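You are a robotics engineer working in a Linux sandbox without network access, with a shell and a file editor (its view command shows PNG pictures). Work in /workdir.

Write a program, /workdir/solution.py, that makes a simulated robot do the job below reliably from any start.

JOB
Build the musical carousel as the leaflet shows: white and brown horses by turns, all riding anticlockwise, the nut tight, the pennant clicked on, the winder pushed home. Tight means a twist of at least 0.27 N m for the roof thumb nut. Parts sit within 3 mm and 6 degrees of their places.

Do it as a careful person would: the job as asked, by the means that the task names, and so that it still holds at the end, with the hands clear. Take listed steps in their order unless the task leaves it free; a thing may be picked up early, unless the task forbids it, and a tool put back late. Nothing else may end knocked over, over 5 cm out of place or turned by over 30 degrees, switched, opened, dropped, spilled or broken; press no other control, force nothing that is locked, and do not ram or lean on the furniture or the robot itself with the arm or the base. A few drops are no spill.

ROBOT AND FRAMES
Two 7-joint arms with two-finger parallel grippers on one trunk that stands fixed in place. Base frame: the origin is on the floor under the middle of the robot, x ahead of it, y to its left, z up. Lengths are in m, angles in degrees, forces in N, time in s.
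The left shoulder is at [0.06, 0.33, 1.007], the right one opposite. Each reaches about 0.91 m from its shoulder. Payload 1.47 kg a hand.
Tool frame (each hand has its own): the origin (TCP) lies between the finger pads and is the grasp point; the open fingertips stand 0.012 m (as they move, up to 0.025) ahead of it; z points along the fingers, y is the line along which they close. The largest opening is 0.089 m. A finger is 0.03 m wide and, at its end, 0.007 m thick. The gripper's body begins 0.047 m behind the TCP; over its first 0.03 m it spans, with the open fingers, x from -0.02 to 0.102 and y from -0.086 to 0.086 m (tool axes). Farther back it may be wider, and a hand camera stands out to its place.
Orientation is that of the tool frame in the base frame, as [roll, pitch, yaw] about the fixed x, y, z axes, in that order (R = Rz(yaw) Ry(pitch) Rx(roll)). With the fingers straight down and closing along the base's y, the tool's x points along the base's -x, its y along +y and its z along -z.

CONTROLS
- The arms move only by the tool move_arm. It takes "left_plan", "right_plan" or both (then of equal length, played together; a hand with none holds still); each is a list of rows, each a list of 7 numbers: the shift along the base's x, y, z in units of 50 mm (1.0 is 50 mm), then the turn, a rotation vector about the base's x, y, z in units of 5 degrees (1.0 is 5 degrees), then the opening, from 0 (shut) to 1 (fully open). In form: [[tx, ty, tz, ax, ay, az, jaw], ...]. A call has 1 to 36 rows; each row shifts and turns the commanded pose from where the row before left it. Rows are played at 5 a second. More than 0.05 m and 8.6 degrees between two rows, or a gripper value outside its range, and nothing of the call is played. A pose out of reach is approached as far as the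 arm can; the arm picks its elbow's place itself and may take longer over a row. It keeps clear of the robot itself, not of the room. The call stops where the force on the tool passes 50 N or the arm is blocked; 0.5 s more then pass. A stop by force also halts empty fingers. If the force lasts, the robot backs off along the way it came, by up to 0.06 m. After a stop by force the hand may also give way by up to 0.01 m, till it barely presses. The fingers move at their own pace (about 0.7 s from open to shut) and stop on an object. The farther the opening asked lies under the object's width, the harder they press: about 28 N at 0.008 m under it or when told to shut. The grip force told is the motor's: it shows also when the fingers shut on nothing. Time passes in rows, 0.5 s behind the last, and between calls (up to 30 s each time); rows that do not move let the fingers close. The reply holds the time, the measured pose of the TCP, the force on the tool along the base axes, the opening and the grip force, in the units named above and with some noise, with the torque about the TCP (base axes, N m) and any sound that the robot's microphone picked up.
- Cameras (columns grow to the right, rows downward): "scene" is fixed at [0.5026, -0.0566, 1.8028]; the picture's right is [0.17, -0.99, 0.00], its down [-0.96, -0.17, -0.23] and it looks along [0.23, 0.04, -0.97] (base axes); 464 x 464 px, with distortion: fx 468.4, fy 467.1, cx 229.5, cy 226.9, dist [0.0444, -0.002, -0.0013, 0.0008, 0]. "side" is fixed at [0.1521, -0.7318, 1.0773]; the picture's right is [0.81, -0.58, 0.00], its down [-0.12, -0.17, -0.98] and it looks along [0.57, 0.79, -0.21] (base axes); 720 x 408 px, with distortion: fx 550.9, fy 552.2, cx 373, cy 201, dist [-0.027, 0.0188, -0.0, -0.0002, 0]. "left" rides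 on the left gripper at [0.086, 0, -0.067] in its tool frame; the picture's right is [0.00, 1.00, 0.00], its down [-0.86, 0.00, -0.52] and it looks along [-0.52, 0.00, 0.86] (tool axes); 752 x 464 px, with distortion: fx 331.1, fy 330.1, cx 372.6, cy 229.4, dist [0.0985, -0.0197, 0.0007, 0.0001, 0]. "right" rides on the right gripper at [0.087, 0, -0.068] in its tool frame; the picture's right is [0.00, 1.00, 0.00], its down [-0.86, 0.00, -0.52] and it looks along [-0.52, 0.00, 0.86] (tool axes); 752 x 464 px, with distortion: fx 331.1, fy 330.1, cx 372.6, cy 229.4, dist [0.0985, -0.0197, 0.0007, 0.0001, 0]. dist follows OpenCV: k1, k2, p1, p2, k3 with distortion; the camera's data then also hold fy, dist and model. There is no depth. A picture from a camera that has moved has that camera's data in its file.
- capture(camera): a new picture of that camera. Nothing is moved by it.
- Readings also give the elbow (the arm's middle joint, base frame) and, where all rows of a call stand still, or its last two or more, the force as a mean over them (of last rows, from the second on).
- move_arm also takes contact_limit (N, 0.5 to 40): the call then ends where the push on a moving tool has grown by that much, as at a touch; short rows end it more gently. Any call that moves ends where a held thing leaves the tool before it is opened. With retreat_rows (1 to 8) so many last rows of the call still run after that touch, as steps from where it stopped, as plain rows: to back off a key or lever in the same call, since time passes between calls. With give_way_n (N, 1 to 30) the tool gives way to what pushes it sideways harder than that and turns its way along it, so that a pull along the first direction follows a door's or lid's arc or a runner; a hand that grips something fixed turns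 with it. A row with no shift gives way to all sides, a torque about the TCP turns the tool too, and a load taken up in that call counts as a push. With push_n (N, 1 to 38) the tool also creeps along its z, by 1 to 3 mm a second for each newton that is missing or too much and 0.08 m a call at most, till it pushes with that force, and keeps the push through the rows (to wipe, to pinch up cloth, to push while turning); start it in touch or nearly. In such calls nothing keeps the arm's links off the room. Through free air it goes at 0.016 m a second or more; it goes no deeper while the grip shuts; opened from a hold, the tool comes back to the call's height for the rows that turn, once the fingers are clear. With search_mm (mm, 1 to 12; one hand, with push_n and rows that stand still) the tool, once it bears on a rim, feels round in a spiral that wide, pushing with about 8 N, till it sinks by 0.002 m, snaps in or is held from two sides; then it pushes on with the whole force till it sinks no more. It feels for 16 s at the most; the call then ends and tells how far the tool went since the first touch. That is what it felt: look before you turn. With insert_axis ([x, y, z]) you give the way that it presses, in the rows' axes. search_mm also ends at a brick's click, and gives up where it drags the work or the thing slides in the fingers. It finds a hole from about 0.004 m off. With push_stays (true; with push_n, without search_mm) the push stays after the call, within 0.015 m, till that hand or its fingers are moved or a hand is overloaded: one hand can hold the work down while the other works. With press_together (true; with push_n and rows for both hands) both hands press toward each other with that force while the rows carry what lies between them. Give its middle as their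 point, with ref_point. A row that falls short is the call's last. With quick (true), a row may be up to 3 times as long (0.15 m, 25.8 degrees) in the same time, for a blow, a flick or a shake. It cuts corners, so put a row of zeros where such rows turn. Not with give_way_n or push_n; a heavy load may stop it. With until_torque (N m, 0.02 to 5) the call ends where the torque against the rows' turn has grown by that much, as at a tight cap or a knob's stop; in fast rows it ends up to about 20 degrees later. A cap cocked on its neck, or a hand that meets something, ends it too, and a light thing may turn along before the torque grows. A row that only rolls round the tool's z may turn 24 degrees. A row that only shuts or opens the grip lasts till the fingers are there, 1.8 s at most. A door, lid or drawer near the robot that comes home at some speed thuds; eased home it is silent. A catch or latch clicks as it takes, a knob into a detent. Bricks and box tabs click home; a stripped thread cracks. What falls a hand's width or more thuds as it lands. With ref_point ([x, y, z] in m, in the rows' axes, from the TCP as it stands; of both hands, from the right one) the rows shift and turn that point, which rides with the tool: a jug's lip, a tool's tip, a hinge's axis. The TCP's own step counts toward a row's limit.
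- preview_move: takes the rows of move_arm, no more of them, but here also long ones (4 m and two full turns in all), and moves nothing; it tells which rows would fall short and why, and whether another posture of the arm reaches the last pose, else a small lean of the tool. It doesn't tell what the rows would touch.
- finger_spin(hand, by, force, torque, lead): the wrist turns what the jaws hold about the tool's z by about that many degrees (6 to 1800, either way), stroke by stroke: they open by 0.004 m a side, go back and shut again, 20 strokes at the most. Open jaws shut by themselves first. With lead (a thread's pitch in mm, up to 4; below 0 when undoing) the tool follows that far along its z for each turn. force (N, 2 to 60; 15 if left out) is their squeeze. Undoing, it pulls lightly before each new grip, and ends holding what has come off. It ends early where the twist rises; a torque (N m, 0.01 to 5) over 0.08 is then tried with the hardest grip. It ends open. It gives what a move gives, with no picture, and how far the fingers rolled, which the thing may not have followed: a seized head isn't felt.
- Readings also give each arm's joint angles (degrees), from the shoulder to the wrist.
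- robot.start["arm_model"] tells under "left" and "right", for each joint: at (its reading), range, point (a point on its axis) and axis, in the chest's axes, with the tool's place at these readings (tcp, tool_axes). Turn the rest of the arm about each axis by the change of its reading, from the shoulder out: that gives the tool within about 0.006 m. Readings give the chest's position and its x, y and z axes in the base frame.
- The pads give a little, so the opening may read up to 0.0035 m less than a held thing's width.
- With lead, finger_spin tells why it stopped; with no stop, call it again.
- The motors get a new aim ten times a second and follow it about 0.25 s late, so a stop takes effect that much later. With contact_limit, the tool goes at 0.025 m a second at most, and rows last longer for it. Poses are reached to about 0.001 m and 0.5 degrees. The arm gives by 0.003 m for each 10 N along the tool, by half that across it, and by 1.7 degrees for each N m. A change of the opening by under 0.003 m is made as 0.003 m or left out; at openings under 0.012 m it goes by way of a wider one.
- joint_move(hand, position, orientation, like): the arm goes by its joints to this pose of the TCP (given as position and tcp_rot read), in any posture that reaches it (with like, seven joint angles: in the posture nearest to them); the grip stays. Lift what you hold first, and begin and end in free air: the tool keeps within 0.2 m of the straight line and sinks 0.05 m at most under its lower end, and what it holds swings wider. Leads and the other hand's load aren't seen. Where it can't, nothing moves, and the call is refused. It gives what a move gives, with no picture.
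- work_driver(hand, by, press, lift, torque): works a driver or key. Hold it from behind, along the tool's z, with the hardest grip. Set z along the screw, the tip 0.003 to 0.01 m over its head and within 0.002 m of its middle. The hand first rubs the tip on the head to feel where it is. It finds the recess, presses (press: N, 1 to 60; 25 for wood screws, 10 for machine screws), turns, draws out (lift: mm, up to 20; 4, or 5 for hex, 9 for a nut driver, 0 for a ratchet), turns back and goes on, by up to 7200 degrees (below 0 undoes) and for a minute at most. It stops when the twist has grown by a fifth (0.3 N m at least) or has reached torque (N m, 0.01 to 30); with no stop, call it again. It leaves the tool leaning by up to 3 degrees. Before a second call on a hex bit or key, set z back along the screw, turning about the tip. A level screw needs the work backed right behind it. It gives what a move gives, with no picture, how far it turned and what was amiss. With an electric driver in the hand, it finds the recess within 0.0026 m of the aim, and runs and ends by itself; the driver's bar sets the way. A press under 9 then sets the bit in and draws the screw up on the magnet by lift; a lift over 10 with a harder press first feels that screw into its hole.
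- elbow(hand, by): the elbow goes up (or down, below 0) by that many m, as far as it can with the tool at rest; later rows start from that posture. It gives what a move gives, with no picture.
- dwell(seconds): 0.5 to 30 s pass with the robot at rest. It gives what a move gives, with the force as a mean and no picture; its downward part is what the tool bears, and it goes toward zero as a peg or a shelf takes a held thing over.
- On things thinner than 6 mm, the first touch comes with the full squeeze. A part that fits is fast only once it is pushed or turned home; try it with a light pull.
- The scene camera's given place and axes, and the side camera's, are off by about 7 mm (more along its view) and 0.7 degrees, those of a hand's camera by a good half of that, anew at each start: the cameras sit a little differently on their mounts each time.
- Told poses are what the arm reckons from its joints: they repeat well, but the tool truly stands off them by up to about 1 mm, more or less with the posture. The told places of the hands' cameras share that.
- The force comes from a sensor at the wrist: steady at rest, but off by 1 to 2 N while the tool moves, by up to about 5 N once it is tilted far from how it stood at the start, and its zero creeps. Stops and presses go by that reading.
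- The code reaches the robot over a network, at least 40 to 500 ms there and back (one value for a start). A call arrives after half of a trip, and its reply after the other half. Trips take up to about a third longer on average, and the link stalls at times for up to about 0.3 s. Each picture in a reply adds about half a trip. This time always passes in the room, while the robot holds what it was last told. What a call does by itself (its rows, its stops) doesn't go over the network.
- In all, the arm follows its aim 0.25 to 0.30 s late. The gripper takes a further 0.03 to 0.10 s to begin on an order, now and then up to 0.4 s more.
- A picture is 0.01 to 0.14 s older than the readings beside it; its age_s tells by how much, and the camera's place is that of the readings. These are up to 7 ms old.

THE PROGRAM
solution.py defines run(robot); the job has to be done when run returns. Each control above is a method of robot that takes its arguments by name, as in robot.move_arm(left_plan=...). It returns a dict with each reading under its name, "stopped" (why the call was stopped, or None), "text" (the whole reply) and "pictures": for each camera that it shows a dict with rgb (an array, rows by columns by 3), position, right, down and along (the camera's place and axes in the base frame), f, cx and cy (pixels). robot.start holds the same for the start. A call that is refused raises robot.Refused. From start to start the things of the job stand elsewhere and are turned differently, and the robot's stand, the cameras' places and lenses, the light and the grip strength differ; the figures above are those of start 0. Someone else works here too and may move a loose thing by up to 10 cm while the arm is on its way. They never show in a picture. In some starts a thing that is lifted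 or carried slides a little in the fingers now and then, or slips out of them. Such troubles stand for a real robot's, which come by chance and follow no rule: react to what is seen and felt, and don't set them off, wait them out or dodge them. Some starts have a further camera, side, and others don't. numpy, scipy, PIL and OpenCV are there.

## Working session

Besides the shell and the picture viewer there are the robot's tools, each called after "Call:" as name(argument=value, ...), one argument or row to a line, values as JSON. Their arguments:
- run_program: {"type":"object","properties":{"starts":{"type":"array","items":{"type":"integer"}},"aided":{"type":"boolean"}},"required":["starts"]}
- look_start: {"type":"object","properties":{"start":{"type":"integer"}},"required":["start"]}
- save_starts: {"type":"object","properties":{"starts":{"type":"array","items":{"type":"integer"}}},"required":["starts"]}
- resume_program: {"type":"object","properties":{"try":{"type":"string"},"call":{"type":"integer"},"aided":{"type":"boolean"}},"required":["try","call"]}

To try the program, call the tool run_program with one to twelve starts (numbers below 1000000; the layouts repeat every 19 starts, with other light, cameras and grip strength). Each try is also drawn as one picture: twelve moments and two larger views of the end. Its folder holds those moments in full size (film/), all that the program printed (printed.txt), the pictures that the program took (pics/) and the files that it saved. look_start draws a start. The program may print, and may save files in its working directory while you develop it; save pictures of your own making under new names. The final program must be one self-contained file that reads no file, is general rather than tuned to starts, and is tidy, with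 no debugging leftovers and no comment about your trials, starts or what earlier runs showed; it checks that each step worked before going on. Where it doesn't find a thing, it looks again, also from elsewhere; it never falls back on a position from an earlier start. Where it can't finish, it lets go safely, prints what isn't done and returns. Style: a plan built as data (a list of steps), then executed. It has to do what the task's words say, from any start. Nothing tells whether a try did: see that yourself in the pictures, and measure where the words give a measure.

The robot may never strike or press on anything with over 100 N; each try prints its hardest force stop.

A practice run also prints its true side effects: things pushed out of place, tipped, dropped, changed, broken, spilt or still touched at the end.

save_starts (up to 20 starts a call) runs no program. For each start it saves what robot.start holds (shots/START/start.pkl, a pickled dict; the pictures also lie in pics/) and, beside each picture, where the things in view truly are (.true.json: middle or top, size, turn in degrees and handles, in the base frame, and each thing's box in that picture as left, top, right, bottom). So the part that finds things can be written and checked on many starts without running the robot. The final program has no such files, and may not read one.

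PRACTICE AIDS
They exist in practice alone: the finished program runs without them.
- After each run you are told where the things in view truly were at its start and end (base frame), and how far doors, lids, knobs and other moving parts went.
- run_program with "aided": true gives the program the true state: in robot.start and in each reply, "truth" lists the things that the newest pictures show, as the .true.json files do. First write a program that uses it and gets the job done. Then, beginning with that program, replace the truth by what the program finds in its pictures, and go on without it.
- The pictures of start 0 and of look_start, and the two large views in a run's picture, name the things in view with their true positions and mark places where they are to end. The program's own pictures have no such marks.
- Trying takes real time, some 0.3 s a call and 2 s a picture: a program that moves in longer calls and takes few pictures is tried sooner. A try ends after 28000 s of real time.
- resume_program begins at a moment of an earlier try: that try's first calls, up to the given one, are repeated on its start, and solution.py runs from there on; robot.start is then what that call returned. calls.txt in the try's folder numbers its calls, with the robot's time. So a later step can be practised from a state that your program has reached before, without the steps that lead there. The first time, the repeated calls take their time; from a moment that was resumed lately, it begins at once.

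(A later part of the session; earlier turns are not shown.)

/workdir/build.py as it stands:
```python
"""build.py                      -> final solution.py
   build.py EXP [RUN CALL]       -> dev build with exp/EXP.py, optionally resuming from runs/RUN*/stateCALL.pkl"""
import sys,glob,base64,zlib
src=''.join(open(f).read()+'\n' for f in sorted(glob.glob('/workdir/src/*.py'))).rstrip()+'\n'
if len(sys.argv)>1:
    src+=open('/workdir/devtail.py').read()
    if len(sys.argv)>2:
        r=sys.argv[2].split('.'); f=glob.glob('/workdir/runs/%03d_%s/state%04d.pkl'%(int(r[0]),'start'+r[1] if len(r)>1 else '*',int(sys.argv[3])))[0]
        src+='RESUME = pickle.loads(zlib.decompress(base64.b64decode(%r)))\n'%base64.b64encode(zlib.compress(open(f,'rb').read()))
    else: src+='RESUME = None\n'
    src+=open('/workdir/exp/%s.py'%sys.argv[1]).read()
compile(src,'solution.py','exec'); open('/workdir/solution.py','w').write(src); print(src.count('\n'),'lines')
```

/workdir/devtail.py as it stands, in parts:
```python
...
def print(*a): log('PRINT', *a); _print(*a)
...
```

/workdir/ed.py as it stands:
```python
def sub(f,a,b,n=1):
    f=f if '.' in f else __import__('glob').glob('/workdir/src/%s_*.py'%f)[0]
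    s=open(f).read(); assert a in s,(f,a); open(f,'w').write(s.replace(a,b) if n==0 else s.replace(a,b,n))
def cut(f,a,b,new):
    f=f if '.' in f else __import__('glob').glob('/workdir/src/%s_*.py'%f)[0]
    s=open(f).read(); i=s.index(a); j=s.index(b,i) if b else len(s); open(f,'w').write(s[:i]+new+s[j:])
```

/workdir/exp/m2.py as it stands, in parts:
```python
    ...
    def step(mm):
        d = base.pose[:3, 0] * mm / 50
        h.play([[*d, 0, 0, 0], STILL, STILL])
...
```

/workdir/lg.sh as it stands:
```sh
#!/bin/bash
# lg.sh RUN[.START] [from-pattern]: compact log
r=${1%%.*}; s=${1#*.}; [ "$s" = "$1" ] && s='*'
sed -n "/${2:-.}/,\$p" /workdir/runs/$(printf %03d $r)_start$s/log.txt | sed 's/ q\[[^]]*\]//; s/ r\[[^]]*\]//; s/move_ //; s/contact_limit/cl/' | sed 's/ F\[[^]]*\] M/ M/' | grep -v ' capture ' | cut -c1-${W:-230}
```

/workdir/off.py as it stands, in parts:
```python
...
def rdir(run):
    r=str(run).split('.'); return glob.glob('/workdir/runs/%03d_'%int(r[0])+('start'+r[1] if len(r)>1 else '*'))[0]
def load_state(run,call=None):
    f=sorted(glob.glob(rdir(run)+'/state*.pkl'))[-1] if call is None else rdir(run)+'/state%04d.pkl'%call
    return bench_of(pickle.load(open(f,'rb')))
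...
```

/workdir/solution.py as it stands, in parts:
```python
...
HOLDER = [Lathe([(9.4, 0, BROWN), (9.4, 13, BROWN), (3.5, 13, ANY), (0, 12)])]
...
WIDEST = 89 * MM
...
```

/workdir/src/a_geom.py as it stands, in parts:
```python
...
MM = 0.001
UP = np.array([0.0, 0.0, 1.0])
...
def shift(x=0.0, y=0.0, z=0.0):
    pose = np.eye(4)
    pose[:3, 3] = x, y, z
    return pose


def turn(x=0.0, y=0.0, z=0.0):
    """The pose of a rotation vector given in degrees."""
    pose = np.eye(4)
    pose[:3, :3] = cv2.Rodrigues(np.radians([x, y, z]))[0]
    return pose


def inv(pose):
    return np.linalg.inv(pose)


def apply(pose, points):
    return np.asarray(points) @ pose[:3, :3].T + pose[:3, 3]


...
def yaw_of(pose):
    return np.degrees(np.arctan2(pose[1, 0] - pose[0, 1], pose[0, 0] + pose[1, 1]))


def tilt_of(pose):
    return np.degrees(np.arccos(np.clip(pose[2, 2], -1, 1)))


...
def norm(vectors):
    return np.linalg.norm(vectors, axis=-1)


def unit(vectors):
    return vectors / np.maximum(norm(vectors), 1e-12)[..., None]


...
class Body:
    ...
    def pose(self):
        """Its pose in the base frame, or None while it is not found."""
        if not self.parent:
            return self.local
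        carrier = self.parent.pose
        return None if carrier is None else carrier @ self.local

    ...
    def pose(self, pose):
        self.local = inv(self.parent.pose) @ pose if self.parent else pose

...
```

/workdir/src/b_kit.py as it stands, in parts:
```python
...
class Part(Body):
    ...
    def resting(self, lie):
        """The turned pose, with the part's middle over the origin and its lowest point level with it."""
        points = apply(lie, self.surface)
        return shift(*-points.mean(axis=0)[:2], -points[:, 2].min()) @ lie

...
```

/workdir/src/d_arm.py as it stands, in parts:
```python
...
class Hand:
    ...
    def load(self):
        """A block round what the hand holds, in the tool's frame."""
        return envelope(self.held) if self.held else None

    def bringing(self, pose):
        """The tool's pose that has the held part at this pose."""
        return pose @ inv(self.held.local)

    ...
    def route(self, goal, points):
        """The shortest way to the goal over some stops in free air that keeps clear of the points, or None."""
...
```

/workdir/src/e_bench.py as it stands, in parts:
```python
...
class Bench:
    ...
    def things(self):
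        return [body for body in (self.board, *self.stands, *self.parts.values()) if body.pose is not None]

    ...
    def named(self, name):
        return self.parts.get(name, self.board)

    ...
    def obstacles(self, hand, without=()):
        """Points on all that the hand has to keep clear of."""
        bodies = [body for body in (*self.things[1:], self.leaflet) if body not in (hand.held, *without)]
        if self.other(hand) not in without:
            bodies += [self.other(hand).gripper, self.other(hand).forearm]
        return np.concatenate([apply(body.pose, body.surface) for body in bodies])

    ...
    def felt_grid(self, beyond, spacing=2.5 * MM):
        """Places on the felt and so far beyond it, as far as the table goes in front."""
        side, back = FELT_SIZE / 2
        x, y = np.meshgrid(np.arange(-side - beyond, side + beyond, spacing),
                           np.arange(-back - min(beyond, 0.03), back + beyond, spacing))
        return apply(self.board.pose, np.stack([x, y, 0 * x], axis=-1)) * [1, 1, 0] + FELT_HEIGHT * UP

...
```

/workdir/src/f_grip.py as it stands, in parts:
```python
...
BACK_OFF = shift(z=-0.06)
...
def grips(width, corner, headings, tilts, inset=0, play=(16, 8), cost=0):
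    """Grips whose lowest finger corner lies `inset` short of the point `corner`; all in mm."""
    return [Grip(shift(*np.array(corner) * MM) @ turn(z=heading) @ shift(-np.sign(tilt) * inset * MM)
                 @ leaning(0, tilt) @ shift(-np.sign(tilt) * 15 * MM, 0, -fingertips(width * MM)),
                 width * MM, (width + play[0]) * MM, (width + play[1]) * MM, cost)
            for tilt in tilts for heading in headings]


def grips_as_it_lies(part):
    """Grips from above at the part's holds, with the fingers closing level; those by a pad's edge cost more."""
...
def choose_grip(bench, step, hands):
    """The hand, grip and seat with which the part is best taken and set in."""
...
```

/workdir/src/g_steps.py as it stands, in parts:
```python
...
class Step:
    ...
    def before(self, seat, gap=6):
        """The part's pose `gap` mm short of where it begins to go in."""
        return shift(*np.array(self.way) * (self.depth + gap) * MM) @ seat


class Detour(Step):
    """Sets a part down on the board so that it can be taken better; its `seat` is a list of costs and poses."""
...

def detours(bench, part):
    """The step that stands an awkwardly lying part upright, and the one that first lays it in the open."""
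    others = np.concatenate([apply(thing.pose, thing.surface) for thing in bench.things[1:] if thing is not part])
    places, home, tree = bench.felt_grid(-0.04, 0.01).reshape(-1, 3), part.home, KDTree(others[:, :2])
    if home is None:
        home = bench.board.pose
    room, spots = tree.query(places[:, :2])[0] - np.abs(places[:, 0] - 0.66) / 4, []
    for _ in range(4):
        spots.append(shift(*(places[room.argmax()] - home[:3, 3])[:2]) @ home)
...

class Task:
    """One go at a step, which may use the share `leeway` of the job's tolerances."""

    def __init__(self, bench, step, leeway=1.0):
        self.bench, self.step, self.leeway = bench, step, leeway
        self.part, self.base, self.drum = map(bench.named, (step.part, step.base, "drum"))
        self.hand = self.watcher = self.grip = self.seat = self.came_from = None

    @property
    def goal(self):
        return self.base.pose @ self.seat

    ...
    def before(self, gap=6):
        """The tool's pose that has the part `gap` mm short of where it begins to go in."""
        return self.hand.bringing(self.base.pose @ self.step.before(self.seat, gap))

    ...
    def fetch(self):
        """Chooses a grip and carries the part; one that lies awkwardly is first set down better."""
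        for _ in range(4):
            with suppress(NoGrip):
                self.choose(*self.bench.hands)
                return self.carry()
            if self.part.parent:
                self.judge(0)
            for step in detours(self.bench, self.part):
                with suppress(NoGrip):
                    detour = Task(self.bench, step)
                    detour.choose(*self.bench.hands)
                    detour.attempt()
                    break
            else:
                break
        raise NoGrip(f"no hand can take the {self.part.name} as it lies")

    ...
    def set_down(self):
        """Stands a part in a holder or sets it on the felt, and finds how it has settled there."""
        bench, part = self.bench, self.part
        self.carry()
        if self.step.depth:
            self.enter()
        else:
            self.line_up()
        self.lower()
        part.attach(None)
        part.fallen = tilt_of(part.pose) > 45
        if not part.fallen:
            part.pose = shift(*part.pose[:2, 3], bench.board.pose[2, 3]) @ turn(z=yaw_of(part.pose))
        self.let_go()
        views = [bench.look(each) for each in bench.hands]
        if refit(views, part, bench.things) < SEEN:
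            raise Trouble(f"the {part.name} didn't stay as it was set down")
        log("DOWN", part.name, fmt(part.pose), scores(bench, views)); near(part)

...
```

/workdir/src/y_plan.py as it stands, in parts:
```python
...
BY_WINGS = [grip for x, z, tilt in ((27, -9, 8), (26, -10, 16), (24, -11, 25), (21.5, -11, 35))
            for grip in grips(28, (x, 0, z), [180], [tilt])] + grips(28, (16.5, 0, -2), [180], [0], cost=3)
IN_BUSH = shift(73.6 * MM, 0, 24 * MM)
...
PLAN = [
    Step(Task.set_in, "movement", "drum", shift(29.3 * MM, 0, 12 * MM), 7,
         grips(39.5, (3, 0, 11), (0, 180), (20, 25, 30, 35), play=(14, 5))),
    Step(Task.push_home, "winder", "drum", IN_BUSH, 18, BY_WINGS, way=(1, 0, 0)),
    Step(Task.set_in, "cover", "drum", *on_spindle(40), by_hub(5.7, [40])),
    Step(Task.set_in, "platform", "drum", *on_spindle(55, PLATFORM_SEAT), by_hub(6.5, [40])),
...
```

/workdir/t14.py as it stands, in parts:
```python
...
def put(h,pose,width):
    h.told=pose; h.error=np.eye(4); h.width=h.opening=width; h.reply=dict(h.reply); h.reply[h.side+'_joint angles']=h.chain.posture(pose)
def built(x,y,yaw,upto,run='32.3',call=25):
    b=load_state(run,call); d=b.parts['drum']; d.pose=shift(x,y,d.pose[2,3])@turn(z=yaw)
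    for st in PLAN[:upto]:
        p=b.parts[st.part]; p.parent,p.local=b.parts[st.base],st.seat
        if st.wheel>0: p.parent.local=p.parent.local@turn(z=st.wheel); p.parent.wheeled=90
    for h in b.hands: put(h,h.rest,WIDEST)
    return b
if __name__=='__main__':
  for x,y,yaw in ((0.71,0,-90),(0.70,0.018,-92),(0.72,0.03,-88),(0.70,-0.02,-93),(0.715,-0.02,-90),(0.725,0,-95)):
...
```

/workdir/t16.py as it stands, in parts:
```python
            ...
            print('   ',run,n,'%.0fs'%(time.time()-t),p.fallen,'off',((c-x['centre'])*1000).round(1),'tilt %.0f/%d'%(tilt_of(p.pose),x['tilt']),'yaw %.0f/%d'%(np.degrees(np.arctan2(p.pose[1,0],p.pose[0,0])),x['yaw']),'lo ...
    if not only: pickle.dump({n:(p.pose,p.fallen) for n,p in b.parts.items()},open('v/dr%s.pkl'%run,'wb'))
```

```bash
cd /workdir && cat > t17.py <<'EOF'
from t14 import *
def chain(b,st,verbose=True):
    p=b.parts[st.part]; out=[]
    for _ in range(4):
        try:
            h,g,seat=choose_grip(b,st,b.hands); out.append('OK %s'%h.side[0]); return out
        except NoGrip: pass
        for i,d in enumerate(detours(b,p)):
            try:
                h,g,seat=choose_grip(b,d,b.hands)
            except NoGrip: out.append('no%d(%d,%d)'%(i,len(d.grips),len(d.seat))); continue
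            take=p.pose@g.tool; goal=b.board.pose@seat
            put(h,h.rest,0.05); r1=h.route(take@BACK_OFF,b.obstacles(h))
            put(h,shift(z=0.025)@take,g.width); h.held=p; p.parent=h; p.local=inv(g.tool)
            r2=h.route(h.bringing(b.board.pose@d.before(seat)),b.obstacles(h)); h.held=None; p.parent=None; put(h,h.rest,WIDEST)
            out.append('d%d %s w%.0f c%.1f t%.0f>%.0f lean%.0f at(%.0f %.0f) r%s/%s'%(i,h.side[0],g.width/MM,g.cost,180-tilt_of(take),180-tilt_of(goal@g.tool),tilt_of(goal),*goal[:2,3]/MM,r1 and len(r1),r2 and len(r2)))
            p.pose=goal; p.fallen=tilt_of(goal)>45
            if not p.fallen: p.pose=shift(*goal[:2,3],b.board.pose[2,3])@turn(z=yaw_of(goal))
            break
        else: break
    return out+['FAIL']
if __name__=='__main__':
  for s in sys.argv[1:]:
    run='34.'+s; L=pickle.load(open('v/dr%s.pkl'%run,'rb')); call=int(sorted(glob.glob(rdir(run)+'/state*.pkl'))[0][-8:-4])
    gone=[n for n,p in load_state(run).parts.items() if p.pose is None]
    for n in gone:
        i=[k for k,st in enumerate(PLAN) if st.part==n][0]; D=load_state(run,call).parts['drum'].pose
        b=built(*D[:2,3],yaw_of(D),0,run,call)
        for p in b.parts.values(): p.home=shift(*p.pose[:2,3],b.board.pose[2,3])@turn(z=yaw_of(p.pose))
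        for st in PLAN[:i]:
            p=b.parts[st.part]; p.parent,p.local=b.parts[st.base],st.seat
            if st.wheel>0: p.parent.local=p.parent.local@turn(z=st.wheel); p.parent.wheeled=90
        p=b.parts[n]; p.pose,p.fallen=L[n]
        if p.pose is None: print(s,n,'not found'); continue
        t=time.time(); print(s,n,'(%.0f %.0f %.0f t%.0f)'%(*p.pose[:3,3]/MM,tilt_of(p.pose)),*chain(b,PLAN[i]),'%.0fs'%(time.time()-t),sep=' | ',flush=True)
EOF
(timeout 560 python t17.py 24 25 26 > /tmp/a.txt 2>&1 &  timeout 560 python t17.py 30 31 32 > /tmp/b.txt 2>&1; wait); cat /tmp/a.txt /tmp/b.txt
```

```text
24 | second brown horse | (645 -180 749 t6) | OK r | 4s
24 | winder | (620 120 752 t0) | d0 l w6 c2.8 t0>0 lean0 at(743 144) r15/9 | d0 l w28 c1.8 t0>0 lean0 at(743 144) r17/2 | d0 l w28 c1.8 t0>0 lean0 at(743 144) r17/2 | d0 l w28 c1.8 t0>0 lean0 at(743 144) r17/2 | FAIL | 3s
24 | nut | (593 78 749 t0) | OK l | 0s
24 | pennant | (588 -7 756 t89) | d0 l w13 c1.9 t60>6 lean24 at(582 -46) r37/18 | OK r | 4s
25 | column | (644 -285 748 t0) | OK r | 0s
25 | movement | (584 163 749 t0) | OK r | 0s
25 | second white horse | (607 -96 754 t90) | d0 r w12 c1.8 t10>80 lean0 at(579 -135) r30/16 | OK l | 7s
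25 | nut | (609 56 748 t0) | OK l | 0s
25 | pennant | (581 -16 754 t89) | d0 l w13 c1.9 t69>4 lean16 at(578 -44) r39/19 | OK l | 5s
26 | column | (644 -285 749 t0) | OK r | 0s
26 | second white horse | (653 -144 798 t113) | no0(2940,48) | d1 r w5 c1.5 t7>30 lean90 at(584 263) r17/34 | OK l | 64s
26 | winder | (639 74 752 t0) | OK r | 0s
26 | nut | (580 90 749 t0) | OK r | 0s
26 | pennant | (586 -26 749 t0) | OK r | 0s
30 | movement | (590 121 748 t0) | OK r | 0s
30 | second brown horse | (681 -159 760 t75) | d0 r w12 c1.5 t5>70 lean0 at(579 -225) r14/15 | OK r | 20s
30 | winder | (652 68 752 t1) | d0 l w28 c1.8 t1>0 lean0 at(742 141) r25/14 | d0 l w28 c1.7 t0>0 lean0 at(742 141) r17/2 | d0 l w28 c1.7 t0>0 lean0 at(742 141) r17/2 | d0 l w28 c1.7 t0>0 lean0 at(742 141) r17/2 | FAIL | 5s
30 | pennant | (589 -17 749 t0) | OK r | 0s
31 | cover | (760 259 749 t0) | OK l | 0s
31 | movement | (670 100 768 t116) | no0(980,240) | d1 l w39 c0.6 t6>20 lean90 at(753 170) r16/25 | d0 l w39 c1.2 t1>66 lean24 at(753 165) r21/10 | d0 l w39 c1.1 t10>10 lean0 at(753 161) r22/2 | d0 l w39 c1.1 t10>10 lean0 at(753 161) r22/2 | FAIL | 28s
31 | first white horse | (634 -297 754 t90) | d0 r w12 c1.8 t10>80 lean0 at(580 -207) r30/20 | OK r | 8s
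31 winder not found
31 | nut | (580 108 749 t0) | OK l | 0s
31 | pennant | (586 -11 749 t0) | OK r | 0s
32 | platform | (642 227 756 t6) | OK l | 0s
32 | column | (644 -285 749 t0) | OK r | 0s
32 | movement | (590 137 749 t0) | OK r | 0s
32 | second white horse | (584 -109 755 t90) | d0 r w12 c1.2 t2>90 lean0 at(580 -135) r15/17 | OK l | 8s
32 | winder | (637 131 751 t2) | d0 l w28 c1.8 t2>0 lean0 at(743 144) r16/8 | d0 l w28 c1.8 t0>0 lean0 at(743 144) r17/2 | d0 l w28 c1.8 t0>0 lean0 at(743 144) r17/2 | d0 l w28 c1.8 t0>0 lean0 at(743 144) r17/2 | FAIL | 3s
32 | pennant | (591 -17 749 t0) | OK r | 0s
```

```bash
cd /workdir && python - <<'EOF'
from ed import *
cut('g','def detours(bench, part):','class Task:','''def detours(bench, step):
    """The step that stands an awkwardly lying part up as it came, and the one that first lays it in the open."""
    part, yaws = bench.named(step.part), range(-150, 181, 30)
    others = [thing for thing in bench.things[1:] if thing is not part]
    tree = KDTree(np.concatenate([apply(thing.pose, thing.surface)[:, :2] for thing in others]))
    places, home = bench.felt_grid(-0.03, 0.01).reshape(-1, 3), bench.board.pose if part.home is None else part.home
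    room, spots = tree.query(places[:, :2])[0] - np.abs(places[:, 0] - 0.64) / 4, []
    for _ in range(8):
        spots.append(shift(*(places[room.argmax()] - home[:3, 3])[:2]) @ home)
        room[norm(places - spots[-1][:3, 3]) < 0.06] = -1

    def clear(seats):
        return [(cost, seat) for cost, seat in seats if tree.query(apply(seat, part.surface)[:, :2])[0].min() > 8 * MM]

    def useful(spot):
        lying, part.pose = part.pose, spot
        try:
            return choose_grip(bench, step, bench.hands)
        except NoGrip:
            return None
        finally:
            part.pose = lying

    tilt, axis, choices = tilt_of(part.pose), unit(np.cross(part.pose[2, :3], UP)), grips_as_it_lies(part)
    if part.stand:
        feet = np.array([thing.pose[:3, 3] for thing in others if isinstance(thing, Part) and not thing.fallen])
        seats = [(abs(yaw) / 45, stand.pose @ shift(z=part.raised) @ turn(z=yaw))
                 for stand in bench.stands if stand.solids is part.stand and norm(feet - stand.pose[:3, 3]).min() > 0.01
                 for yaw in (yaws if part.stand is HOLDER else [0])]
    else:
        leans = [lean for lean in (0, 8, 16, 24) if lean <= tilt / 2] + [90] * int(tilt > 140)
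        seats = clear((min(lean, 50) / 10 + abs(yaw) / 45 * (part.period == 360),
                       spot @ turn(z=yaw) @ part.resting(turn(*lean * axis)))
                      for spot in filter(useful, (home, *spots)) for yaw in yaws for lean in leans)
    yield Detour(Task.set_down, part.name, "board", seats, 13 * (part.stand is HOLDER), choices)
    seats = clear((2 + rank / 4, spot @ turn(z=yaw) @ part.resting(turn(*90 * (tilt > 30) * axis)))
                  for rank, spot in enumerate(spots[:5]) if norm(spot[:3, 3] - part.middle) > 0.04 for yaw in yaws)
    yield Detour(Task.set_down, part.name, "board", seats, 0, choices)


''')
sub('g','detours(self.bench, self.part)','detours(self.bench, self.step)')
sub('y',' + grips(28, (16.5, 0, -2), [180], [0], cost=3)','')
sub('t17.py','detours(b,p)','detours(b,st)')
EOF
cat ed.py; grep -n "class Task" src/g_steps.py
(timeout 560 python t17.py 24 25 26 > /tmp/a.txt 2>&1 &  timeout 560 python t17.py 30 31 32 > /tmp/b.txt 2>&1; wait); cat /tmp/a.txt /tmp/b.txt | grep -v ") | OK"
```

```text
def sub(f,a,b,n=1):
    f=f if '.' in f else __import__('glob').glob('/workdir/src/%s_*.py'%f)[0]
    s=open(f).read(); assert a in s,(f,a); open(f,'w').write(s.replace(a,b) if n==0 else s.replace(a,b,n))
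def cut(f,a,b,new):
    f=f if '.' in f else __import__('glob').glob('/workdir/src/%s_*.py'%f)[0]
    s=open(f).read(); i=s.index(a); j=s.index(b,i) if b else len(s); open(f,'w').write(s[:i]+new+s[j:])
87:class Task:
24 | winder | (620 120 752 t0) | d0 l w28 c2.0 t0>0 lean0 at(660 165) r20/4 | d0 l w28 c1.7 t0>0 lean0 at(660 165) r20/2 | d0 l w28 c1.7 t0>0 lean0 at(660 165) r20/2 | d0 l w28 c1.7 t0>0 lean0 at(660 165) r20/2 | FAIL | 3s
24 | pennant | (588 -7 756 t89) | d0 l w13 c1.9 t59>6 lean24 at(644 316) r36/15 | OK l | 6s
25 | second white horse | (607 -96 754 t90) | d0 r w12 c1.8 t10>80 lean0 at(579 -135) r30/16 | OK l | 7s
25 | pennant | (581 -16 754 t89) | d0 l w13 c1.9 t69>4 lean16 at(644 318) r40/17 | OK l | 6s
26 | second white horse | (653 -144 798 t113) | no0(2940,48) | d1 r w5 c1.5 t7>30 lean90 at(574 273) r17/34 | OK l | 41s
26 | winder | (639 74 752 t0) | d0 l w28 c1.7 t0>0 lean0 at(660 164) r20/29 | d0 l w28 c1.7 t0>0 lean0 at(660 164) r21/2 | d0 l w28 c1.7 t0>0 lean0 at(660 164) r21/2 | d0 l w28 c1.7 t0>0 lean0 at(660 164) r21/2 | FAIL | 3s
30 | second brown horse | (681 -159 760 t75) | d0 r w12 c1.5 t5>70 lean0 at(579 -225) r14/15 | OK r | 21s
30 | winder | (652 68 752 t1) | d0 l w28 c1.8 t1>0 lean0 at(660 165) r25/29 | d0 l w28 c1.7 t0>0 lean0 at(660 165) r20/2 | d0 l w28 c1.7 t0>0 lean0 at(660 165) r20/2 | d0 l w28 c1.7 t0>0 lean0 at(660 165) r20/2 | FAIL | 3s
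31 | movement | (670 100 768 t116) | no0(980,192) | d1 l w39 c0.6 t6>20 lean90 at(589 174) r16/9 | d0 r w39 c0.7 t50>16 lean24 at(584 44) r26/31 | OK r | 23s
31 | first white horse | (634 -297 754 t90) | d0 r w12 c1.8 t10>80 lean0 at(580 -207) r30/20 | OK r | 8s
31 winder not found
32 | second white horse | (584 -109 755 t90) | d0 r w12 c1.2 t2>90 lean0 at(580 -135) r15/17 | OK l | 8s
32 | winder | (637 131 751 t2) | d0 l w28 c1.7 t2>0 lean0 at(660 164) r21/3 | d0 l w28 c1.7 t0>0 lean0 at(660 164) r20/2 | d0 l w28 c1.7 t0>0 lean0 at(660 164) r20/2 | d0 l w28 c1.7 t0>0 lean0 at(660 164) r20/2 | FAIL | 3s
```

```bash
cd /workdir && python - <<'EOF'
from ed import *
sub('g','''        if not part.fallen:
            part.pose = shift(*part.pose[:2, 3], bench''','''        if 5 < tilt_of(self.goal) < 45:
            part.pose = shift(*part.pose[:2, 3], bench''')
sub('g','''seats = clear((min(lean, 50) / 10 + abs(yaw) / 45 * (part.period == 360),''','''seats = clear((min(lean, 50) / 10 + abs(yaw) / 45 * (part.period == 360) + 3 * norm((spot - home)[:3, 3]),''')
sub('t17.py','if not p.fallen: p.pose=','if 5<tilt_of(goal)<45: p.pose=')
EOF
(timeout 560 python t17.py 24 25  > /tmp/a.txt 2>&1 &  timeout 560 python t17.py 30 31 > /tmp/b.txt 2>&1; wait); cat /tmp/a.txt /tmp/b.txt | grep -v ") | OK"
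```

```text
24 | winder | (620 120 752 t0) | d0 l w28 c2.0 t0>0 lean0 at(660 165) r20/4 | OK r | 1s
24 | pennant | (588 -7 756 t89) | d0 l w13 c1.9 t60>6 lean24 at(582 -46) r37/18 | OK r | 6s
25 | second white horse | (607 -96 754 t90) | d0 r w12 c1.8 t10>80 lean0 at(579 -135) r30/16 | OK l | 7s
25 | pennant | (581 -16 754 t89) | d0 l w13 c1.9 t69>4 lean16 at(580 -44) r40/16 | OK r | 6s
30 | second brown horse | (681 -159 760 t75) | d0 r w12 c1.5 t5>70 lean0 at(579 -225) r14/15 | OK r | 19s
30 | winder | (652 68 752 t1) | d0 l w28 c1.8 t1>0 lean0 at(660 165) r25/29 | OK r | 1s
31 | movement | (670 100 768 t116) | no0(980,192) | d1 l w39 c0.6 t6>20 lean90 at(589 174) r16/9 | d0 r w39 c0.7 t50>16 lean24 at(584 44) r26/31 | OK r | 23s
31 | first white horse | (634 -297 754 t90) | d0 r w12 c1.8 t10>80 lean0 at(580 -207) r30/20 | OK r | 8s
31 winder not found
```

```bash
cd /workdir && python build.py full && rm -rf old/src_035 && cp -r src old/src_035
```

```text
2093 lines
```

Call:
run_program(
  starts=[34,35,36,37,38,39,40,41],
  aided=true,
)

```text
start 34: the program ran to its end; ended at 2855 s after 1016 calls; force stops 0; side effects: none; picture: runs/035_start34/film.png
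truly, at the start (base frame, m): carousel drum middle [0.705, -0.013, 0.854], turned -92.0 degrees; music movement middle [0.585, 0.157, 0.762], turned -92.0 degrees; drum cover middle [0.783, 0.266, 0.756], turned -92.0 degrees; carousel platform middle [0.624, 0.274, 0.758], turned -92.0 degrees; white carousel horse middle [0.572, -0.145, 0.797], turned -92.0 degrees; brown carousel horse middle [0.57, -0.235, 0.797], turned -92.0 degrees; white carousel horse middle [0.567, -0.325, 0.797], turned -92.0 degrees; brown carousel horse middle [0.636, -0.192, 0.797], turned -92.0 degrees; mirror column middle [0.631, -0.294, 0.792], turned -92.0 degrees; carousel roof middle [0.757, -0.288, 0.769], turned -92.0 degrees; carousel winder middle [0.66, 0.154, 0.764], turned -92.0 degrees; roof thumb nut middle [0.578, 0.082, 0.761], turned -92.0 degrees; carousel pennant middle [0.574, -0.054, 0.768], turned -92.0 degrees; carousel project board middle [0.705, -0.012, 0.751], turned -92.0 degrees
truly, at the end (base frame, m): carousel drum middle [0.708, -0.012, 0.854], turned -90.0 degrees; music movement middle [0.708, -0.04, 0.774], turned -90.0 degrees; drum cover middle [0.708, -0.01, 0.796], turned -89.0 degrees; carousel platform middle [0.708, -0.01, 0.813], turned -89.0 degrees; white carousel horse middle [0.71, -0.054, 0.856], turned 1.0 degrees; brown carousel horse middle [0.664, -0.012, 0.856], turned -89.0 degrees; white carousel horse middle [0.706, 0.037, 0.856], turned -176.0 degrees; brown carousel horse middle [0.753, -0.007, 0.856], turned 89.0 degrees; mirror column middle [0.708, -0.01, 0.865], turned -90.0 degrees; carousel roof middle [0.708, -0.01, 0.928], turned -89.0 degrees; carousel winder middle [0.708, -0.084, 0.772], turned -90.0 degrees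; roof thumb nut middle [0.708, -0.01, 0.961], turned -80.0 degrees; carousel pennant middle [0.708, -0.017, 0.986], turned -89.0 degrees
Once more, since the right hand has no free way.
Once more, since the right hand has no free way.
Once more, since the right hand has no free way.
Once more, since the pennant sticks short of its seat.
Once more, since the pennant is not to be found.
Once more, since the pennant is not to be found.
Once more, since the pennant is not to be found.
Once more, since the pennant is not to be found.
Once more, since the pennant is not to be found.
Stopped, since the pennant is not to be found.
Not done: set in the pennant, click on the pennant, touch up the winder.

start 35: the program ran to its end; ended at 1751 s after 799 calls; force stops 0; side effects: none; picture: runs/035_start35/film.png
truly, at the start (base frame, m): carousel drum middle [0.714, 0.016, 0.854], turned -90.0 degrees; music movement middle [0.59, 0.183, 0.762], turned -90.0 degrees; drum cover middle [0.785, 0.297, 0.756], turned -90.0 degrees; carousel platform middle [0.625, 0.301, 0.758], turned -90.0 degrees; white carousel horse middle [0.586, -0.12, 0.797], turned -90.0 degrees; brown carousel horse middle [0.586, -0.21, 0.797], turned -90.0 degrees; white carousel horse middle [0.585, -0.3, 0.797], turned -90.0 degrees; brown carousel horse middle [0.65, -0.165, 0.797], turned -90.0 degrees; mirror column middle [0.649, -0.268, 0.792], turned -90.0 degrees; carousel roof middle [0.774, -0.258, 0.769], turned -90.0 degrees; carousel winder middle [0.665, 0.182, 0.764], turned -90.0 degrees; roof thumb nut middle [0.584, 0.108, 0.761], turned -90.0 degrees; carousel pennant middle [0.584, -0.029, 0.768], turned -90.0 degrees
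truly, at the end (base frame, m): carousel drum middle [0.716, 0.023, 0.854], turned -87.0 degrees; music movement middle [0.718, -0.006, 0.774], turned -88.0 degrees; drum cover middle [0.716, 0.024, 0.796], turned -88.0 degrees; carousel platform middle [0.716, 0.024, 0.813], turned -87.0 degrees; white carousel horse middle [0.718, -0.021, 0.856], turned 3.0 degrees; brown carousel horse middle [0.671, 0.019, 0.856], turned -86.0 degrees; white carousel horse middle [0.712, 0.068, 0.856], turned -176.0 degrees; brown carousel horse middle [0.761, 0.028, 0.856], turned 94.0 degrees; mirror column middle [0.716, 0.024, 0.865], turned -88.0 degrees; carousel roof middle [0.716, 0.024, 0.928], turned -87.0 degrees; carousel winder middle [0.72, -0.049, 0.773], turned -87.0 degrees; roof thumb nut middle [0.716, 0.024, 0.961], turned -80.0 degrees; carousel pennant middle [0.716, 0.017, 0.985], turned -89.0 degrees
Once more, since no hand can take the winder as it lies.
Once more, since the winder sits 0.9 mm and 5.4 degrees off.
Once more, since the winder sits 0.3 mm and 4.8 degrees off.
Once more, since the platform slipped out of the fingers.
Once more, since the roof slipped out of the fingers.
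The carousel is built.

start 36: the program ran to its end; ended at 2546 s after 992 calls; force stops 0; side effects: mc finial on the floor; picture: runs/035_start36/film.png
truly, at the start (base frame, m): carousel drum middle [0.701, 0.003, 0.854], turned -92.0 degrees; music movement middle [0.58, 0.173, 0.762], turned -92.0 degrees; drum cover middle [0.778, 0.283, 0.756], turned -92.0 degrees; carousel platform middle [0.618, 0.29, 0.758], turned -92.0 degrees; white carousel horse middle [0.569, -0.129, 0.797], turned -92.0 degrees; brown carousel horse middle [0.566, -0.219, 0.797], turned -92.0 degrees; white carousel horse middle [0.564, -0.309, 0.797], turned -92.0 degrees; brown carousel horse middle [0.632, -0.176, 0.797], turned -92.0 degrees; mirror column middle [0.628, -0.279, 0.792], turned -92.0 degrees; carousel roof middle [0.753, -0.272, 0.769], turned -92.0 degrees; carousel winder middle [0.655, 0.17, 0.764], turned -92.0 degrees; roof thumb nut middle [0.573, 0.098, 0.761], turned -92.0 degrees; carousel pennant middle [0.57, -0.039, 0.768], turned -92.0 degrees; carousel project board middle [0.701, 0.005, 0.751], turned -92.0 degrees
truly, at the end (base frame, m): carousel drum middle [0.708, 0.004, 0.854], turned -154.0 degrees; music movement middle [0.683, -0.009, 0.774], turned -154.0 degrees; drum cover middle [0.709, 0.004, 0.796], turned -154.0 degrees; carousel platform middle [0.709, 0.004, 0.813], turned -153.0 degrees; white carousel horse middle [0.671, -0.017, 0.856], turned -67.0 degrees; brown carousel horse middle [0.687, 0.045, 0.856], turned -160.0 degrees; white carousel horse middle [0.748, 0.026, 0.856], turned 116.0 degrees; brown carousel horse middle [0.732, -0.037, 0.856], turned 28.0 degrees; mirror column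 middle [0.709, 0.004, 0.865], turned -157.0 degrees; carousel roof middle [0.709, 0.004, 0.928], turned -157.0 degrees; carousel winder middle [0.698, -0.086, 0.752], turned -74.0 degrees; roof thumb nut middle [1.177, 1.243, 0.042], turned 36.0 degrees; carousel pennant middle [0.57, -0.039, 0.768], turned -92.0 degrees
Once more, since the first white horse sits 0.4 mm and 4.4 degrees off.
Once more, since the nut isn't to be seen in its place.
Once more, since the nut is not to be found.
Once more, since the nut is not to be found.
Once more, since the nut is not to be found.
Once more, since the nut is not to be found.
Once more, since the nut is not to be found.
Stopped, since the nut is not to be found.
Not done: screw on the nut, tighten the nut, set in the pennant, click on the pennant, touch up the winder.

start 37: the program ran to its end; ended at 1747 s after 805 calls; force stops 0; side effects: none; picture: runs/035_start37/film.png
truly, at the start (base frame, m): carousel drum middle [0.704, 0.007, 0.854], turned -91.0 degrees; music movement middle [0.583, 0.176, 0.762], turned -91.0 degrees; drum cover middle [0.781, 0.287, 0.756], turned -91.0 degrees; carousel platform middle [0.621, 0.294, 0.758], turned -91.0 degrees; white carousel horse middle [0.573, -0.126, 0.797], turned -91.0 degrees; brown carousel horse middle [0.571, -0.216, 0.797], turned -91.0 degrees; white carousel horse middle [0.568, -0.306, 0.797], turned -91.0 degrees; brown carousel horse middle [0.636, -0.172, 0.797], turned -91.0 degrees; mirror column middle [0.633, -0.275, 0.792], turned -91.0 degrees; carousel roof middle [0.758, -0.268, 0.769], turned -91.0 degrees; carousel winder middle [0.658, 0.174, 0.764], turned -91.0 degrees; roof thumb nut middle [0.576,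 0.102, 0.761], turned -91.0 degrees; carousel pennant middle [0.573, -0.035, 0.768], turned -91.0 degrees
truly, at the end (base frame, m): carousel drum middle [0.708, 0.015, 0.854], turned -98.0 degrees; music movement middle [0.704, -0.013, 0.774], turned -99.0 degrees; drum cover middle [0.708, 0.016, 0.796], turned -98.0 degrees; carousel platform middle [0.708, 0.016, 0.813], turned -98.0 degrees; white carousel horse middle [0.705, -0.029, 0.856], turned -9.0 degrees; brown carousel horse middle [0.662, 0.021, 0.856], turned -97.0 degrees; white carousel horse middle [0.712, 0.061, 0.856], turned 176.0 degrees; brown carousel horse middle [0.753, 0.012, 0.856], turned 82.0 degrees; mirror column middle [0.708, 0.016, 0.865], turned -99.0 degrees; carousel roof middle [0.708, 0.016, 0.928], turned -99.0 degrees; carousel winder middle [0.698, -0.057, 0.773], turned -98.0 degrees; roof thumb nut middle [0.708, 0.016, 0.961], turned -80.0 degrees; carousel pennant middle [0.573, -0.035, 0.768], turned -91.0 degrees
Once more, since the winder sits 0.8 mm and 4.6 degrees off.
Once more, since the winder sits 0.4 mm and 4.6 degrees off.
Once more, since the winder sits 1.0 mm and 5.6 degrees off.
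Once more, since the first brown horse sticks short of its seat.
Once more, since the fingers didn't get hold of the winder.
Once more, since the fingers didn't get hold of the winder.
Once more, since the fingers didn't get hold of the winder.
Once more, since the fingers didn't get hold of the winder.
Once more, since the fingers didn't get hold of the winder.
Once more, since the fingers didn't get hold of the winder.
Stopped, since the fingers didn't get hold of the winder.
Not done: tighten the nut, set in the pennant, click on the pennant, touch up the winder.

start 38: the program ran to its end; ended at 2065 s after 893 calls; force stops 0; side effects: none; picture: runs/035_start38/film.png
truly, at the start (base frame, m): carousel drum middle [0.704, -0.012, 0.854], turned -91.0 degrees; music movement middle [0.582, 0.157, 0.762], turned -91.0 degrees; drum cover middle [0.779, 0.268, 0.756], turned -91.0 degrees; carousel platform middle [0.62, 0.274, 0.758], turned -91.0 degrees; white carousel horse middle [0.573, -0.146, 0.797], turned -91.0 degrees; brown carousel horse middle [0.572, -0.236, 0.797], turned -91.0 degrees; white carousel horse middle [0.57, -0.326, 0.797], turned -91.0 degrees; brown carousel horse middle [0.637, -0.192, 0.797], turned -91.0 degrees; mirror column middle [0.634, -0.295, 0.792], turned -91.0 degrees; carousel roof middle [0.759, -0.287, 0.769], turned -91.0 degrees; carousel winder middle [0.657, 0.155, 0.764], turned -91.0 degrees; roof thumb nut middle [0.576, 0.082, 0.761], turned -91.0 degrees; carousel pennant middle [0.573, -0.055, 0.768], turned -91.0 degrees
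truly, at the end (base frame, m): carousel drum middle [0.719, 0.02, 0.854], turned -100.0 degrees; music movement middle [0.715, -0.008, 0.774], turned -100.0 degrees; drum cover middle [0.72, 0.021, 0.796], turned -100.0 degrees; carousel platform middle [0.72, 0.021, 0.813], turned -82.0 degrees; white carousel horse middle [0.726, -0.023, 0.856], turned 6.0 degrees; brown carousel horse middle [0.765, 0.029, 0.856], turned 94.0 degrees; white carousel horse middle [0.711, 0.066, 0.856], turned -171.0 degrees; brown carousel horse middle [0.676, 0.013, 0.856], turned -81.0 degrees; mirror column middle [0.72, 0.021, 0.865], turned -86.0 degrees; carousel roof middle [0.72, 0.021, 0.928], turned -83.0 degrees; carousel winder middle [0.707, -0.052, 0.773], turned -99.0 degrees; roof thumb nut middle [0.719, 0.021, 0.961], turned -61.0 degrees; carousel pennant middle [0.574, -0.055, 0.768], turned -91.0 degrees
Once more, since the first brown horse isn't to be seen in its place.
Once more, since the first brown horse didn't stay as it was set down.
Once more, since the second white horse sticks short of its seat.
Once more, since the fingers met something beside the winder.
Once more, since the fingers met something beside the winder.
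Once more, since the fingers met something beside the winder.
Once more, since the fingers met something beside the winder.
Once more, since the fingers didn't get hold of the winder.
Once more, since the fingers didn't get hold of the winder.
Stopped, since the fingers didn't get hold of the winder.
Not done: tighten the nut, set in the pennant, click on the pennant, touch up the winder.

start 39: the program ran to its end; ended at 1412 s after 684 calls; force stops 0; side effects: none; picture: runs/035_start39/film.png
truly, at the start (base frame, m): carousel drum middle [0.707, 0.003, 0.854], turned -90.0 degrees; music movement middle [0.582, 0.17, 0.762], turned -90.0 degrees; drum cover middle [0.777, 0.284, 0.756], turned -90.0 degrees; carousel platform middle [0.617, 0.288, 0.758], turned -90.0 degrees; white carousel horse middle [0.578, -0.133, 0.797], turned -90.0 degrees; brown carousel horse middle [0.578, -0.223, 0.797], turned -90.0 degrees; white carousel horse middle [0.578, -0.313, 0.797], turned -90.0 degrees; brown carousel horse middle [0.643, -0.178, 0.797], turned -90.0 degrees; mirror column middle [0.641, -0.281, 0.792], turned -90.0 degrees; carousel roof middle [0.766, -0.271, 0.769], turned -90.0 degrees; carousel winder middle [0.657, 0.169, 0.764], turned -90.0 degrees; roof thumb nut middle [0.577, 0.095, 0.761], turned -90.0 degrees; carousel pennant middle [0.577, -0.042, 0.768], turned -90.0 degrees
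truly, at the end (base frame, m): carousel drum middle [0.706, 0.012, 0.854], turned -90.0 degrees; music movement middle [0.707, -0.016, 0.774], turned -90.0 degrees; drum cover middle [0.707, 0.013, 0.796], turned -90.0 degrees; carousel platform middle [0.707, 0.014, 0.813], turned 1.0 degrees; white carousel horse middle [0.709, -0.031, 0.856], turned 1.0 degrees; brown carousel horse middle [0.661, 0.011, 0.856], turned -88.0 degrees; white carousel horse middle [0.704, 0.058, 0.856], turned -177.0 degrees; brown carousel horse middle [0.75, 0.016, 0.856], turned 91.0 degrees; mirror column middle [0.706, 0.013, 0.865], turned -90.0 degrees; carousel roof middle [0.706, 0.013, 0.928], turned -90.0 degrees; carousel winder middle [0.706, -0.061, 0.773], turned -90.0 degrees; roof thumb nut middle [0.706, 0.014, 0.961], turned -91.0 degrees; carousel pennant middle [0.706, 0.007, 0.985], turned -93.0 degrees
Once more, since the winder sits 0.3 mm and 5.6 degrees off.
Once more, since the fingers didn't get hold of the platform.
Once more, since the roof slipped out of the fingers.
Once more, since the right hand has no free way.
The carousel is built.

start 40: the program ran to its end; ended at 2168 s after 581 calls; force stops 0; side effects: none; picture: runs/035_start40/film.png
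truly, at the start (base frame, m): carousel drum middle [0.704, 0.017, 0.854], turned -92.0 degrees; music movement middle [0.584, 0.188, 0.762], turned -92.0 degrees; drum cover middle [0.782, 0.297, 0.756], turned -92.0 degrees; carousel platform middle [0.622, 0.304, 0.758], turned -92.0 degrees; white carousel horse middle [0.571, -0.114, 0.797], turned -92.0 degrees; brown carousel horse middle [0.569, -0.204, 0.797], turned -92.0 degrees; white carousel horse middle [0.566, -0.294, 0.797], turned -92.0 degrees; brown carousel horse middle [0.635, -0.161, 0.797], turned -92.0 degrees; mirror column middle [0.63, -0.264, 0.792], turned -92.0 degrees; carousel roof middle [0.756, -0.258, 0.769], turned -92.0 degrees; carousel winder middle [0.659, 0.185, 0.764], turned -92.0 degrees; roof thumb nut middle [0.577, 0.113, 0.761], turned -92.0 degrees; carousel pennant middle [0.572, -0.024, 0.768], turned -92.0 degrees; carousel project board middle [0.704, 0.019, 0.751], turned -92.0 degrees
truly, at the end (base frame, m): carousel drum middle [0.703, 0.023, 0.854], turned -93.0 degrees; music movement middle [0.702, -0.005, 0.774], turned -93.0 degrees; drum cover middle [0.704, 0.024, 0.796], turned -93.0 degrees; carousel platform middle [0.704, 0.024, 0.813], turned 177.0 degrees; white carousel horse middle [0.572, -0.116, 0.797], turned -92.0 degrees; brown carousel horse middle [0.57, -0.206, 0.797], turned -92.0 degrees; white carousel horse middle [0.567, -0.296, 0.797], turned -92.0 degrees; brown carousel horse middle [0.701, -0.021, 0.855], turned -2.0 degrees; mirror column middle [0.63, -0.264, 0.792], turned -92.0 degrees; carousel roof middle [0.756, -0.258, 0.769], turned -92.0 degrees; carousel winder middle [0.7, -0.049, 0.773], turned -93.0 degrees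; roof thumb nut middle [0.577, 0.113, 0.761], turned -92.0 degrees; carousel pennant middle [0.572, -0.024, 0.768], turned -92.0 degrees
Once more, since the cover isn't where it was.
Once more, since the first brown horse sticks short of its seat.
Once more, since the first brown horse is not to be found.
Once more, since no hand can take the first brown horse as it lies.
Once more, since the first brown horse is not to be found.
Once more, since the first brown horse is not to be found.
Once more, since the first brown horse is not to be found.
Stopped, since the first brown horse is not to be found.
Not done: mount the first brown horse, mount the second brown horse, mount the first white horse, mount the second white horse, set in the column, set in the roof, screw on the nut, tighten the nut, set in the pennant, click on the pennant, touch up the winder.

start 41: the program ran to its end; ended at 1825 s after 944 calls; force stops 0; side effects: none; picture: runs/035_start41/film.png
truly, at the start (base frame, m): carousel drum middle [0.71, -0.002, 0.854], turned -90.0 degrees; music movement middle [0.585, 0.165, 0.762], turned -90.0 degrees; drum cover middle [0.78, 0.28, 0.756], turned -90.0 degrees; carousel platform middle [0.62, 0.283, 0.758], turned -90.0 degrees; white carousel horse middle [0.581, -0.137, 0.797], turned -90.0 degrees; brown carousel horse middle [0.581, -0.227, 0.797], turned -90.0 degrees; white carousel horse middle [0.581, -0.317, 0.797], turned -90.0 degrees; brown carousel horse middle [0.646, -0.182, 0.797], turned -90.0 degrees; mirror column middle [0.645, -0.285, 0.792], turned -90.0 degrees; carousel roof middle [0.77, -0.275, 0.769], turned -90.0 degrees; carousel winder middle [0.66, 0.164, 0.764], turned -90.0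 degrees; roof thumb nut middle [0.58, 0.09, 0.761], turned -90.0 degrees; carousel pennant middle [0.58, -0.047, 0.768], turned -90.0 degrees; carousel project board middle [0.71, 0.0, 0.751], turned -90.0 degrees
truly, at the end (base frame, m): carousel drum middle [0.71, 0.007, 0.854], turned -86.0 degrees; music movement middle [0.712, -0.021, 0.774], turned -86.0 degrees; drum cover middle [0.71, 0.009, 0.796], turned -86.0 degrees; carousel platform middle [0.71, 0.009, 0.813], turned -86.0 degrees; white carousel horse middle [0.715, -0.035, 0.856], turned 2.0 degrees; brown carousel horse middle [0.663, 0.006, 0.856], turned -87.0 degrees; white carousel horse middle [0.705, 0.055, 0.856], turned -167.0 degrees; brown carousel horse middle [0.755, 0.014, 0.856], turned 90.0 degrees; mirror column middle [0.71, 0.008, 0.865], turned -86.0 degrees; carousel roof middle [0.71, 0.008, 0.928], turned -88.0 degrees; carousel winder middle [0.715, -0.072, 0.772], turned -86.0 degrees; roof thumb nut middle [0.71, 0.009, 0.961], turned -94.0 degrees; carousel pennant middle [0.71, 0.002, 0.985], turned -87.0 degrees
Once more, since the winder sits 0.6 mm and 4.3 degrees off.
Once more, since the winder sits 0.2 mm and 5.3 degrees off.
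Once more, since the nut doesn't come snug.
Once more, since the winder sits 6.1 mm and 3.5 degrees off.
Once more, since the winder isn't to be seen in its place.
Once more, since no hand can take the winder as it lies.
Once more, since no hand can take the winder as it lies.
Once more, since no hand can take the winder as it lies.
Once more, since no hand can take the winder as it lies.
Stopped, since no hand can take the winder as it lies.
Not done: touch up the winder.
```

```bash
cd /workdir; W=170 ./lg.sh 35.34 | grep -B4 "no free way" | cut -c1-170; W=190 ./lg.sh 35.34 "STEP set in the pennant" | grep -B22 "sticks" | head -24
```

```text
 #204 r n2 t453 p[567.6 -334.6 872.8] F[0.2 -0.1 -1.5] T[0.11 -0.04 0.02] w11.7 g28
 #205 r n3 {'cl': 4} t455 p[568. -335. 883.6] F[-0.2 0.1 -1.6] T[0.11 -0.09 -0.02] w11.7 g28
 #206 r n3 t456 p[567.5 -333.7 866.3] M[0.18 -0.23 -1.8 ] T[0.13 -0.05 0.01] w11.7 g28
 #207 r n5 {'cl': 4} t458 p[568. -334.6 846.7] F[-0.4 0. -0.7] T[0.11 -0.01 0.02] w11.7 g28
PRINT Once more, since the right hand has no free way.
--
 #240 r n2 t557 p[568.5 -333.8 873.6] F[-0.3 0.1 -1.6] T[0.11 -0.11 -0.03] w11.7 g28
 #241 r n3 {'cl': 4} t558 p[568.4 -334.8 884. ] F[-0.8 0.1 -1.8] T[0.12 -0.17 -0.08] w11.7 g28
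 #242 r n3 t560 p[568. -334. 866.3] M[-0.15 -0.03 -1.69] T[0.13 -0.08 -0.01] w11.7 g28
 #243 r n4 {'cl': 4} t561 p[568.3 -334.3 847.1] F[-0.1 0.1 -1.5] T[0.11 -0.07 -0.01] w11.7 g28
PRINT Once more, since the right hand has no free way.
--
 #276 r n2 t661 p[568.5 -334.6 873.8] F[-0.4 0.1 -2. ] T[0.15 -0.13 -0.04] w11.7 g28
 #277 r n3 {'cl': 4} t663 p[568.2 -334.3 883.8] F[-0.6 0.5 -1.8] T[0.08 -0.14 -0.08] w11.7 g28
 #278 r n3 t664 p[568.6 -334.2 866.8] M[-0.11 0.05 -1.75] T[0.09 -0.11 -0.04] w11.7 g28
 #279 r n5 {'cl': 4} t666 p[569.1 -334.3 847. ] F[-0.4 0. -1.3] T[0.09 -0.12 -0.03] w11.7 g28
PRINT Once more, since the right hand has no free way.
AT [-0.33 0.43 2.33 | -0.27 -0.23 yaw 0.05]
 #635 r n5 {'cl': 2.5} t1380 p[707.9 -11.7 999.4] F[-0.6 1. 0.5] T[-0.03 -0.09 -0.03] w12.7 g27 STOP stopped in row 3 (right hand): touch
AT [-0.33 0.28 2.23 | -0.18 -0.23 yaw -0.00]
 #636 r n5 {'cl': 2.5} t1381 p[708. -11.7 999.4] F[-0.4 0.7 0.6] T[-0.01 -0.03 0. ] w12.7 g28 STOP stopped in row 3 (right hand): touch
AT [-0.33 0.38 2.23 | -0.18 -0.23 yaw -0.00]
 #637 r n5 {'cl': 2.5} t1382 p[708. -11.7 999.4] F[-0.8 0.5 0.2] T[0.02 -0.08 -0.02] w12.7 g28 STOP stopped in row 3 (right hand): touch
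AT [-0.33 0.38 2.23 | -0.18 -0.23 yaw -0.00]
 #638 r n5 {'cl': 2.5} t1384 p[708.1 -11.7 999.4] F[-0.8 0.8 0.3] T[-0.02 -0.08 -0.03] w12.7 g28 STOP stopped in row 3 (right hand): touch
AT [-0.33 0.48 2.23 | -0.18 -0.23 yaw -0.00]
 #639 r n5 {'cl': 2.5} t1385 p[708.1 -11.7 999.4] F[-0.6 0.7 0.2] T[0. -0.05 -0.01] w12.7 g28 STOP stopped in row 3 (right hand): touch
AT [-0.33 0.48 2.23 | -0.18 -0.23 yaw -0.00]
 #640 r n5 {'cl': 2.5} t1386 p[707.8 -11.7 999.4] F[-0.6 0.9 0. ] T[0.02 -0.08 -0.02] w12.7 g28 STOP stopped in row 3 (right hand): touch
AT [-0.33 0.18 2.23 | -0.18 -0.23 yaw -0.00]
 #641 r n5 {'cl': 2.5} t1388 p[707.9 -11.7 999.4] F[-0.7 1. 0.4] T[-0.04 -0.09 -0.03] w12.7 g28 STOP stopped in row 3 (right hand): touch
AT [-0.33 0.28 2.23 | -0.18 -0.23 yaw -0.00]
 #642 r n5 {'cl': 2.5} t1389 p[708. -11.7 999.4] F[-0.7 1.3 0.3] T[-0.08 -0.06 -0.01] w12.7 g28 STOP stopped in row 3 (right hand): touch
AT [-0.33 0.38 2.23 | -0.18 -0.23 yaw -0.00]
 #643 r n5 {'cl': 2.5} t1390 p[708.1 -11.7 999.4] F[-0.7 1.2 0.2] T[-0.07 -0.06 -0.01] w12.7 g28 STOP stopped in row 3 (right hand): touch
AT [-0.33 0.48 2.23 | -0.18 -0.23 yaw -0.00]
 #644 r n5 {'cl': 2.5} t1392 p[708.1 -11.7 999.4] F[-0.6 1.3 0.2] T[-0.08 -0.05 -0.01] w12.7 g28 STOP stopped in row 3 (right hand): touch
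AT [-0.33 0.48 2.23 | -0.18 -0.23 yaw -0.00]
CHECKPOINT 644 trouble cpu 164
PRINT Once more, since the pennant sticks short of its seat.
```

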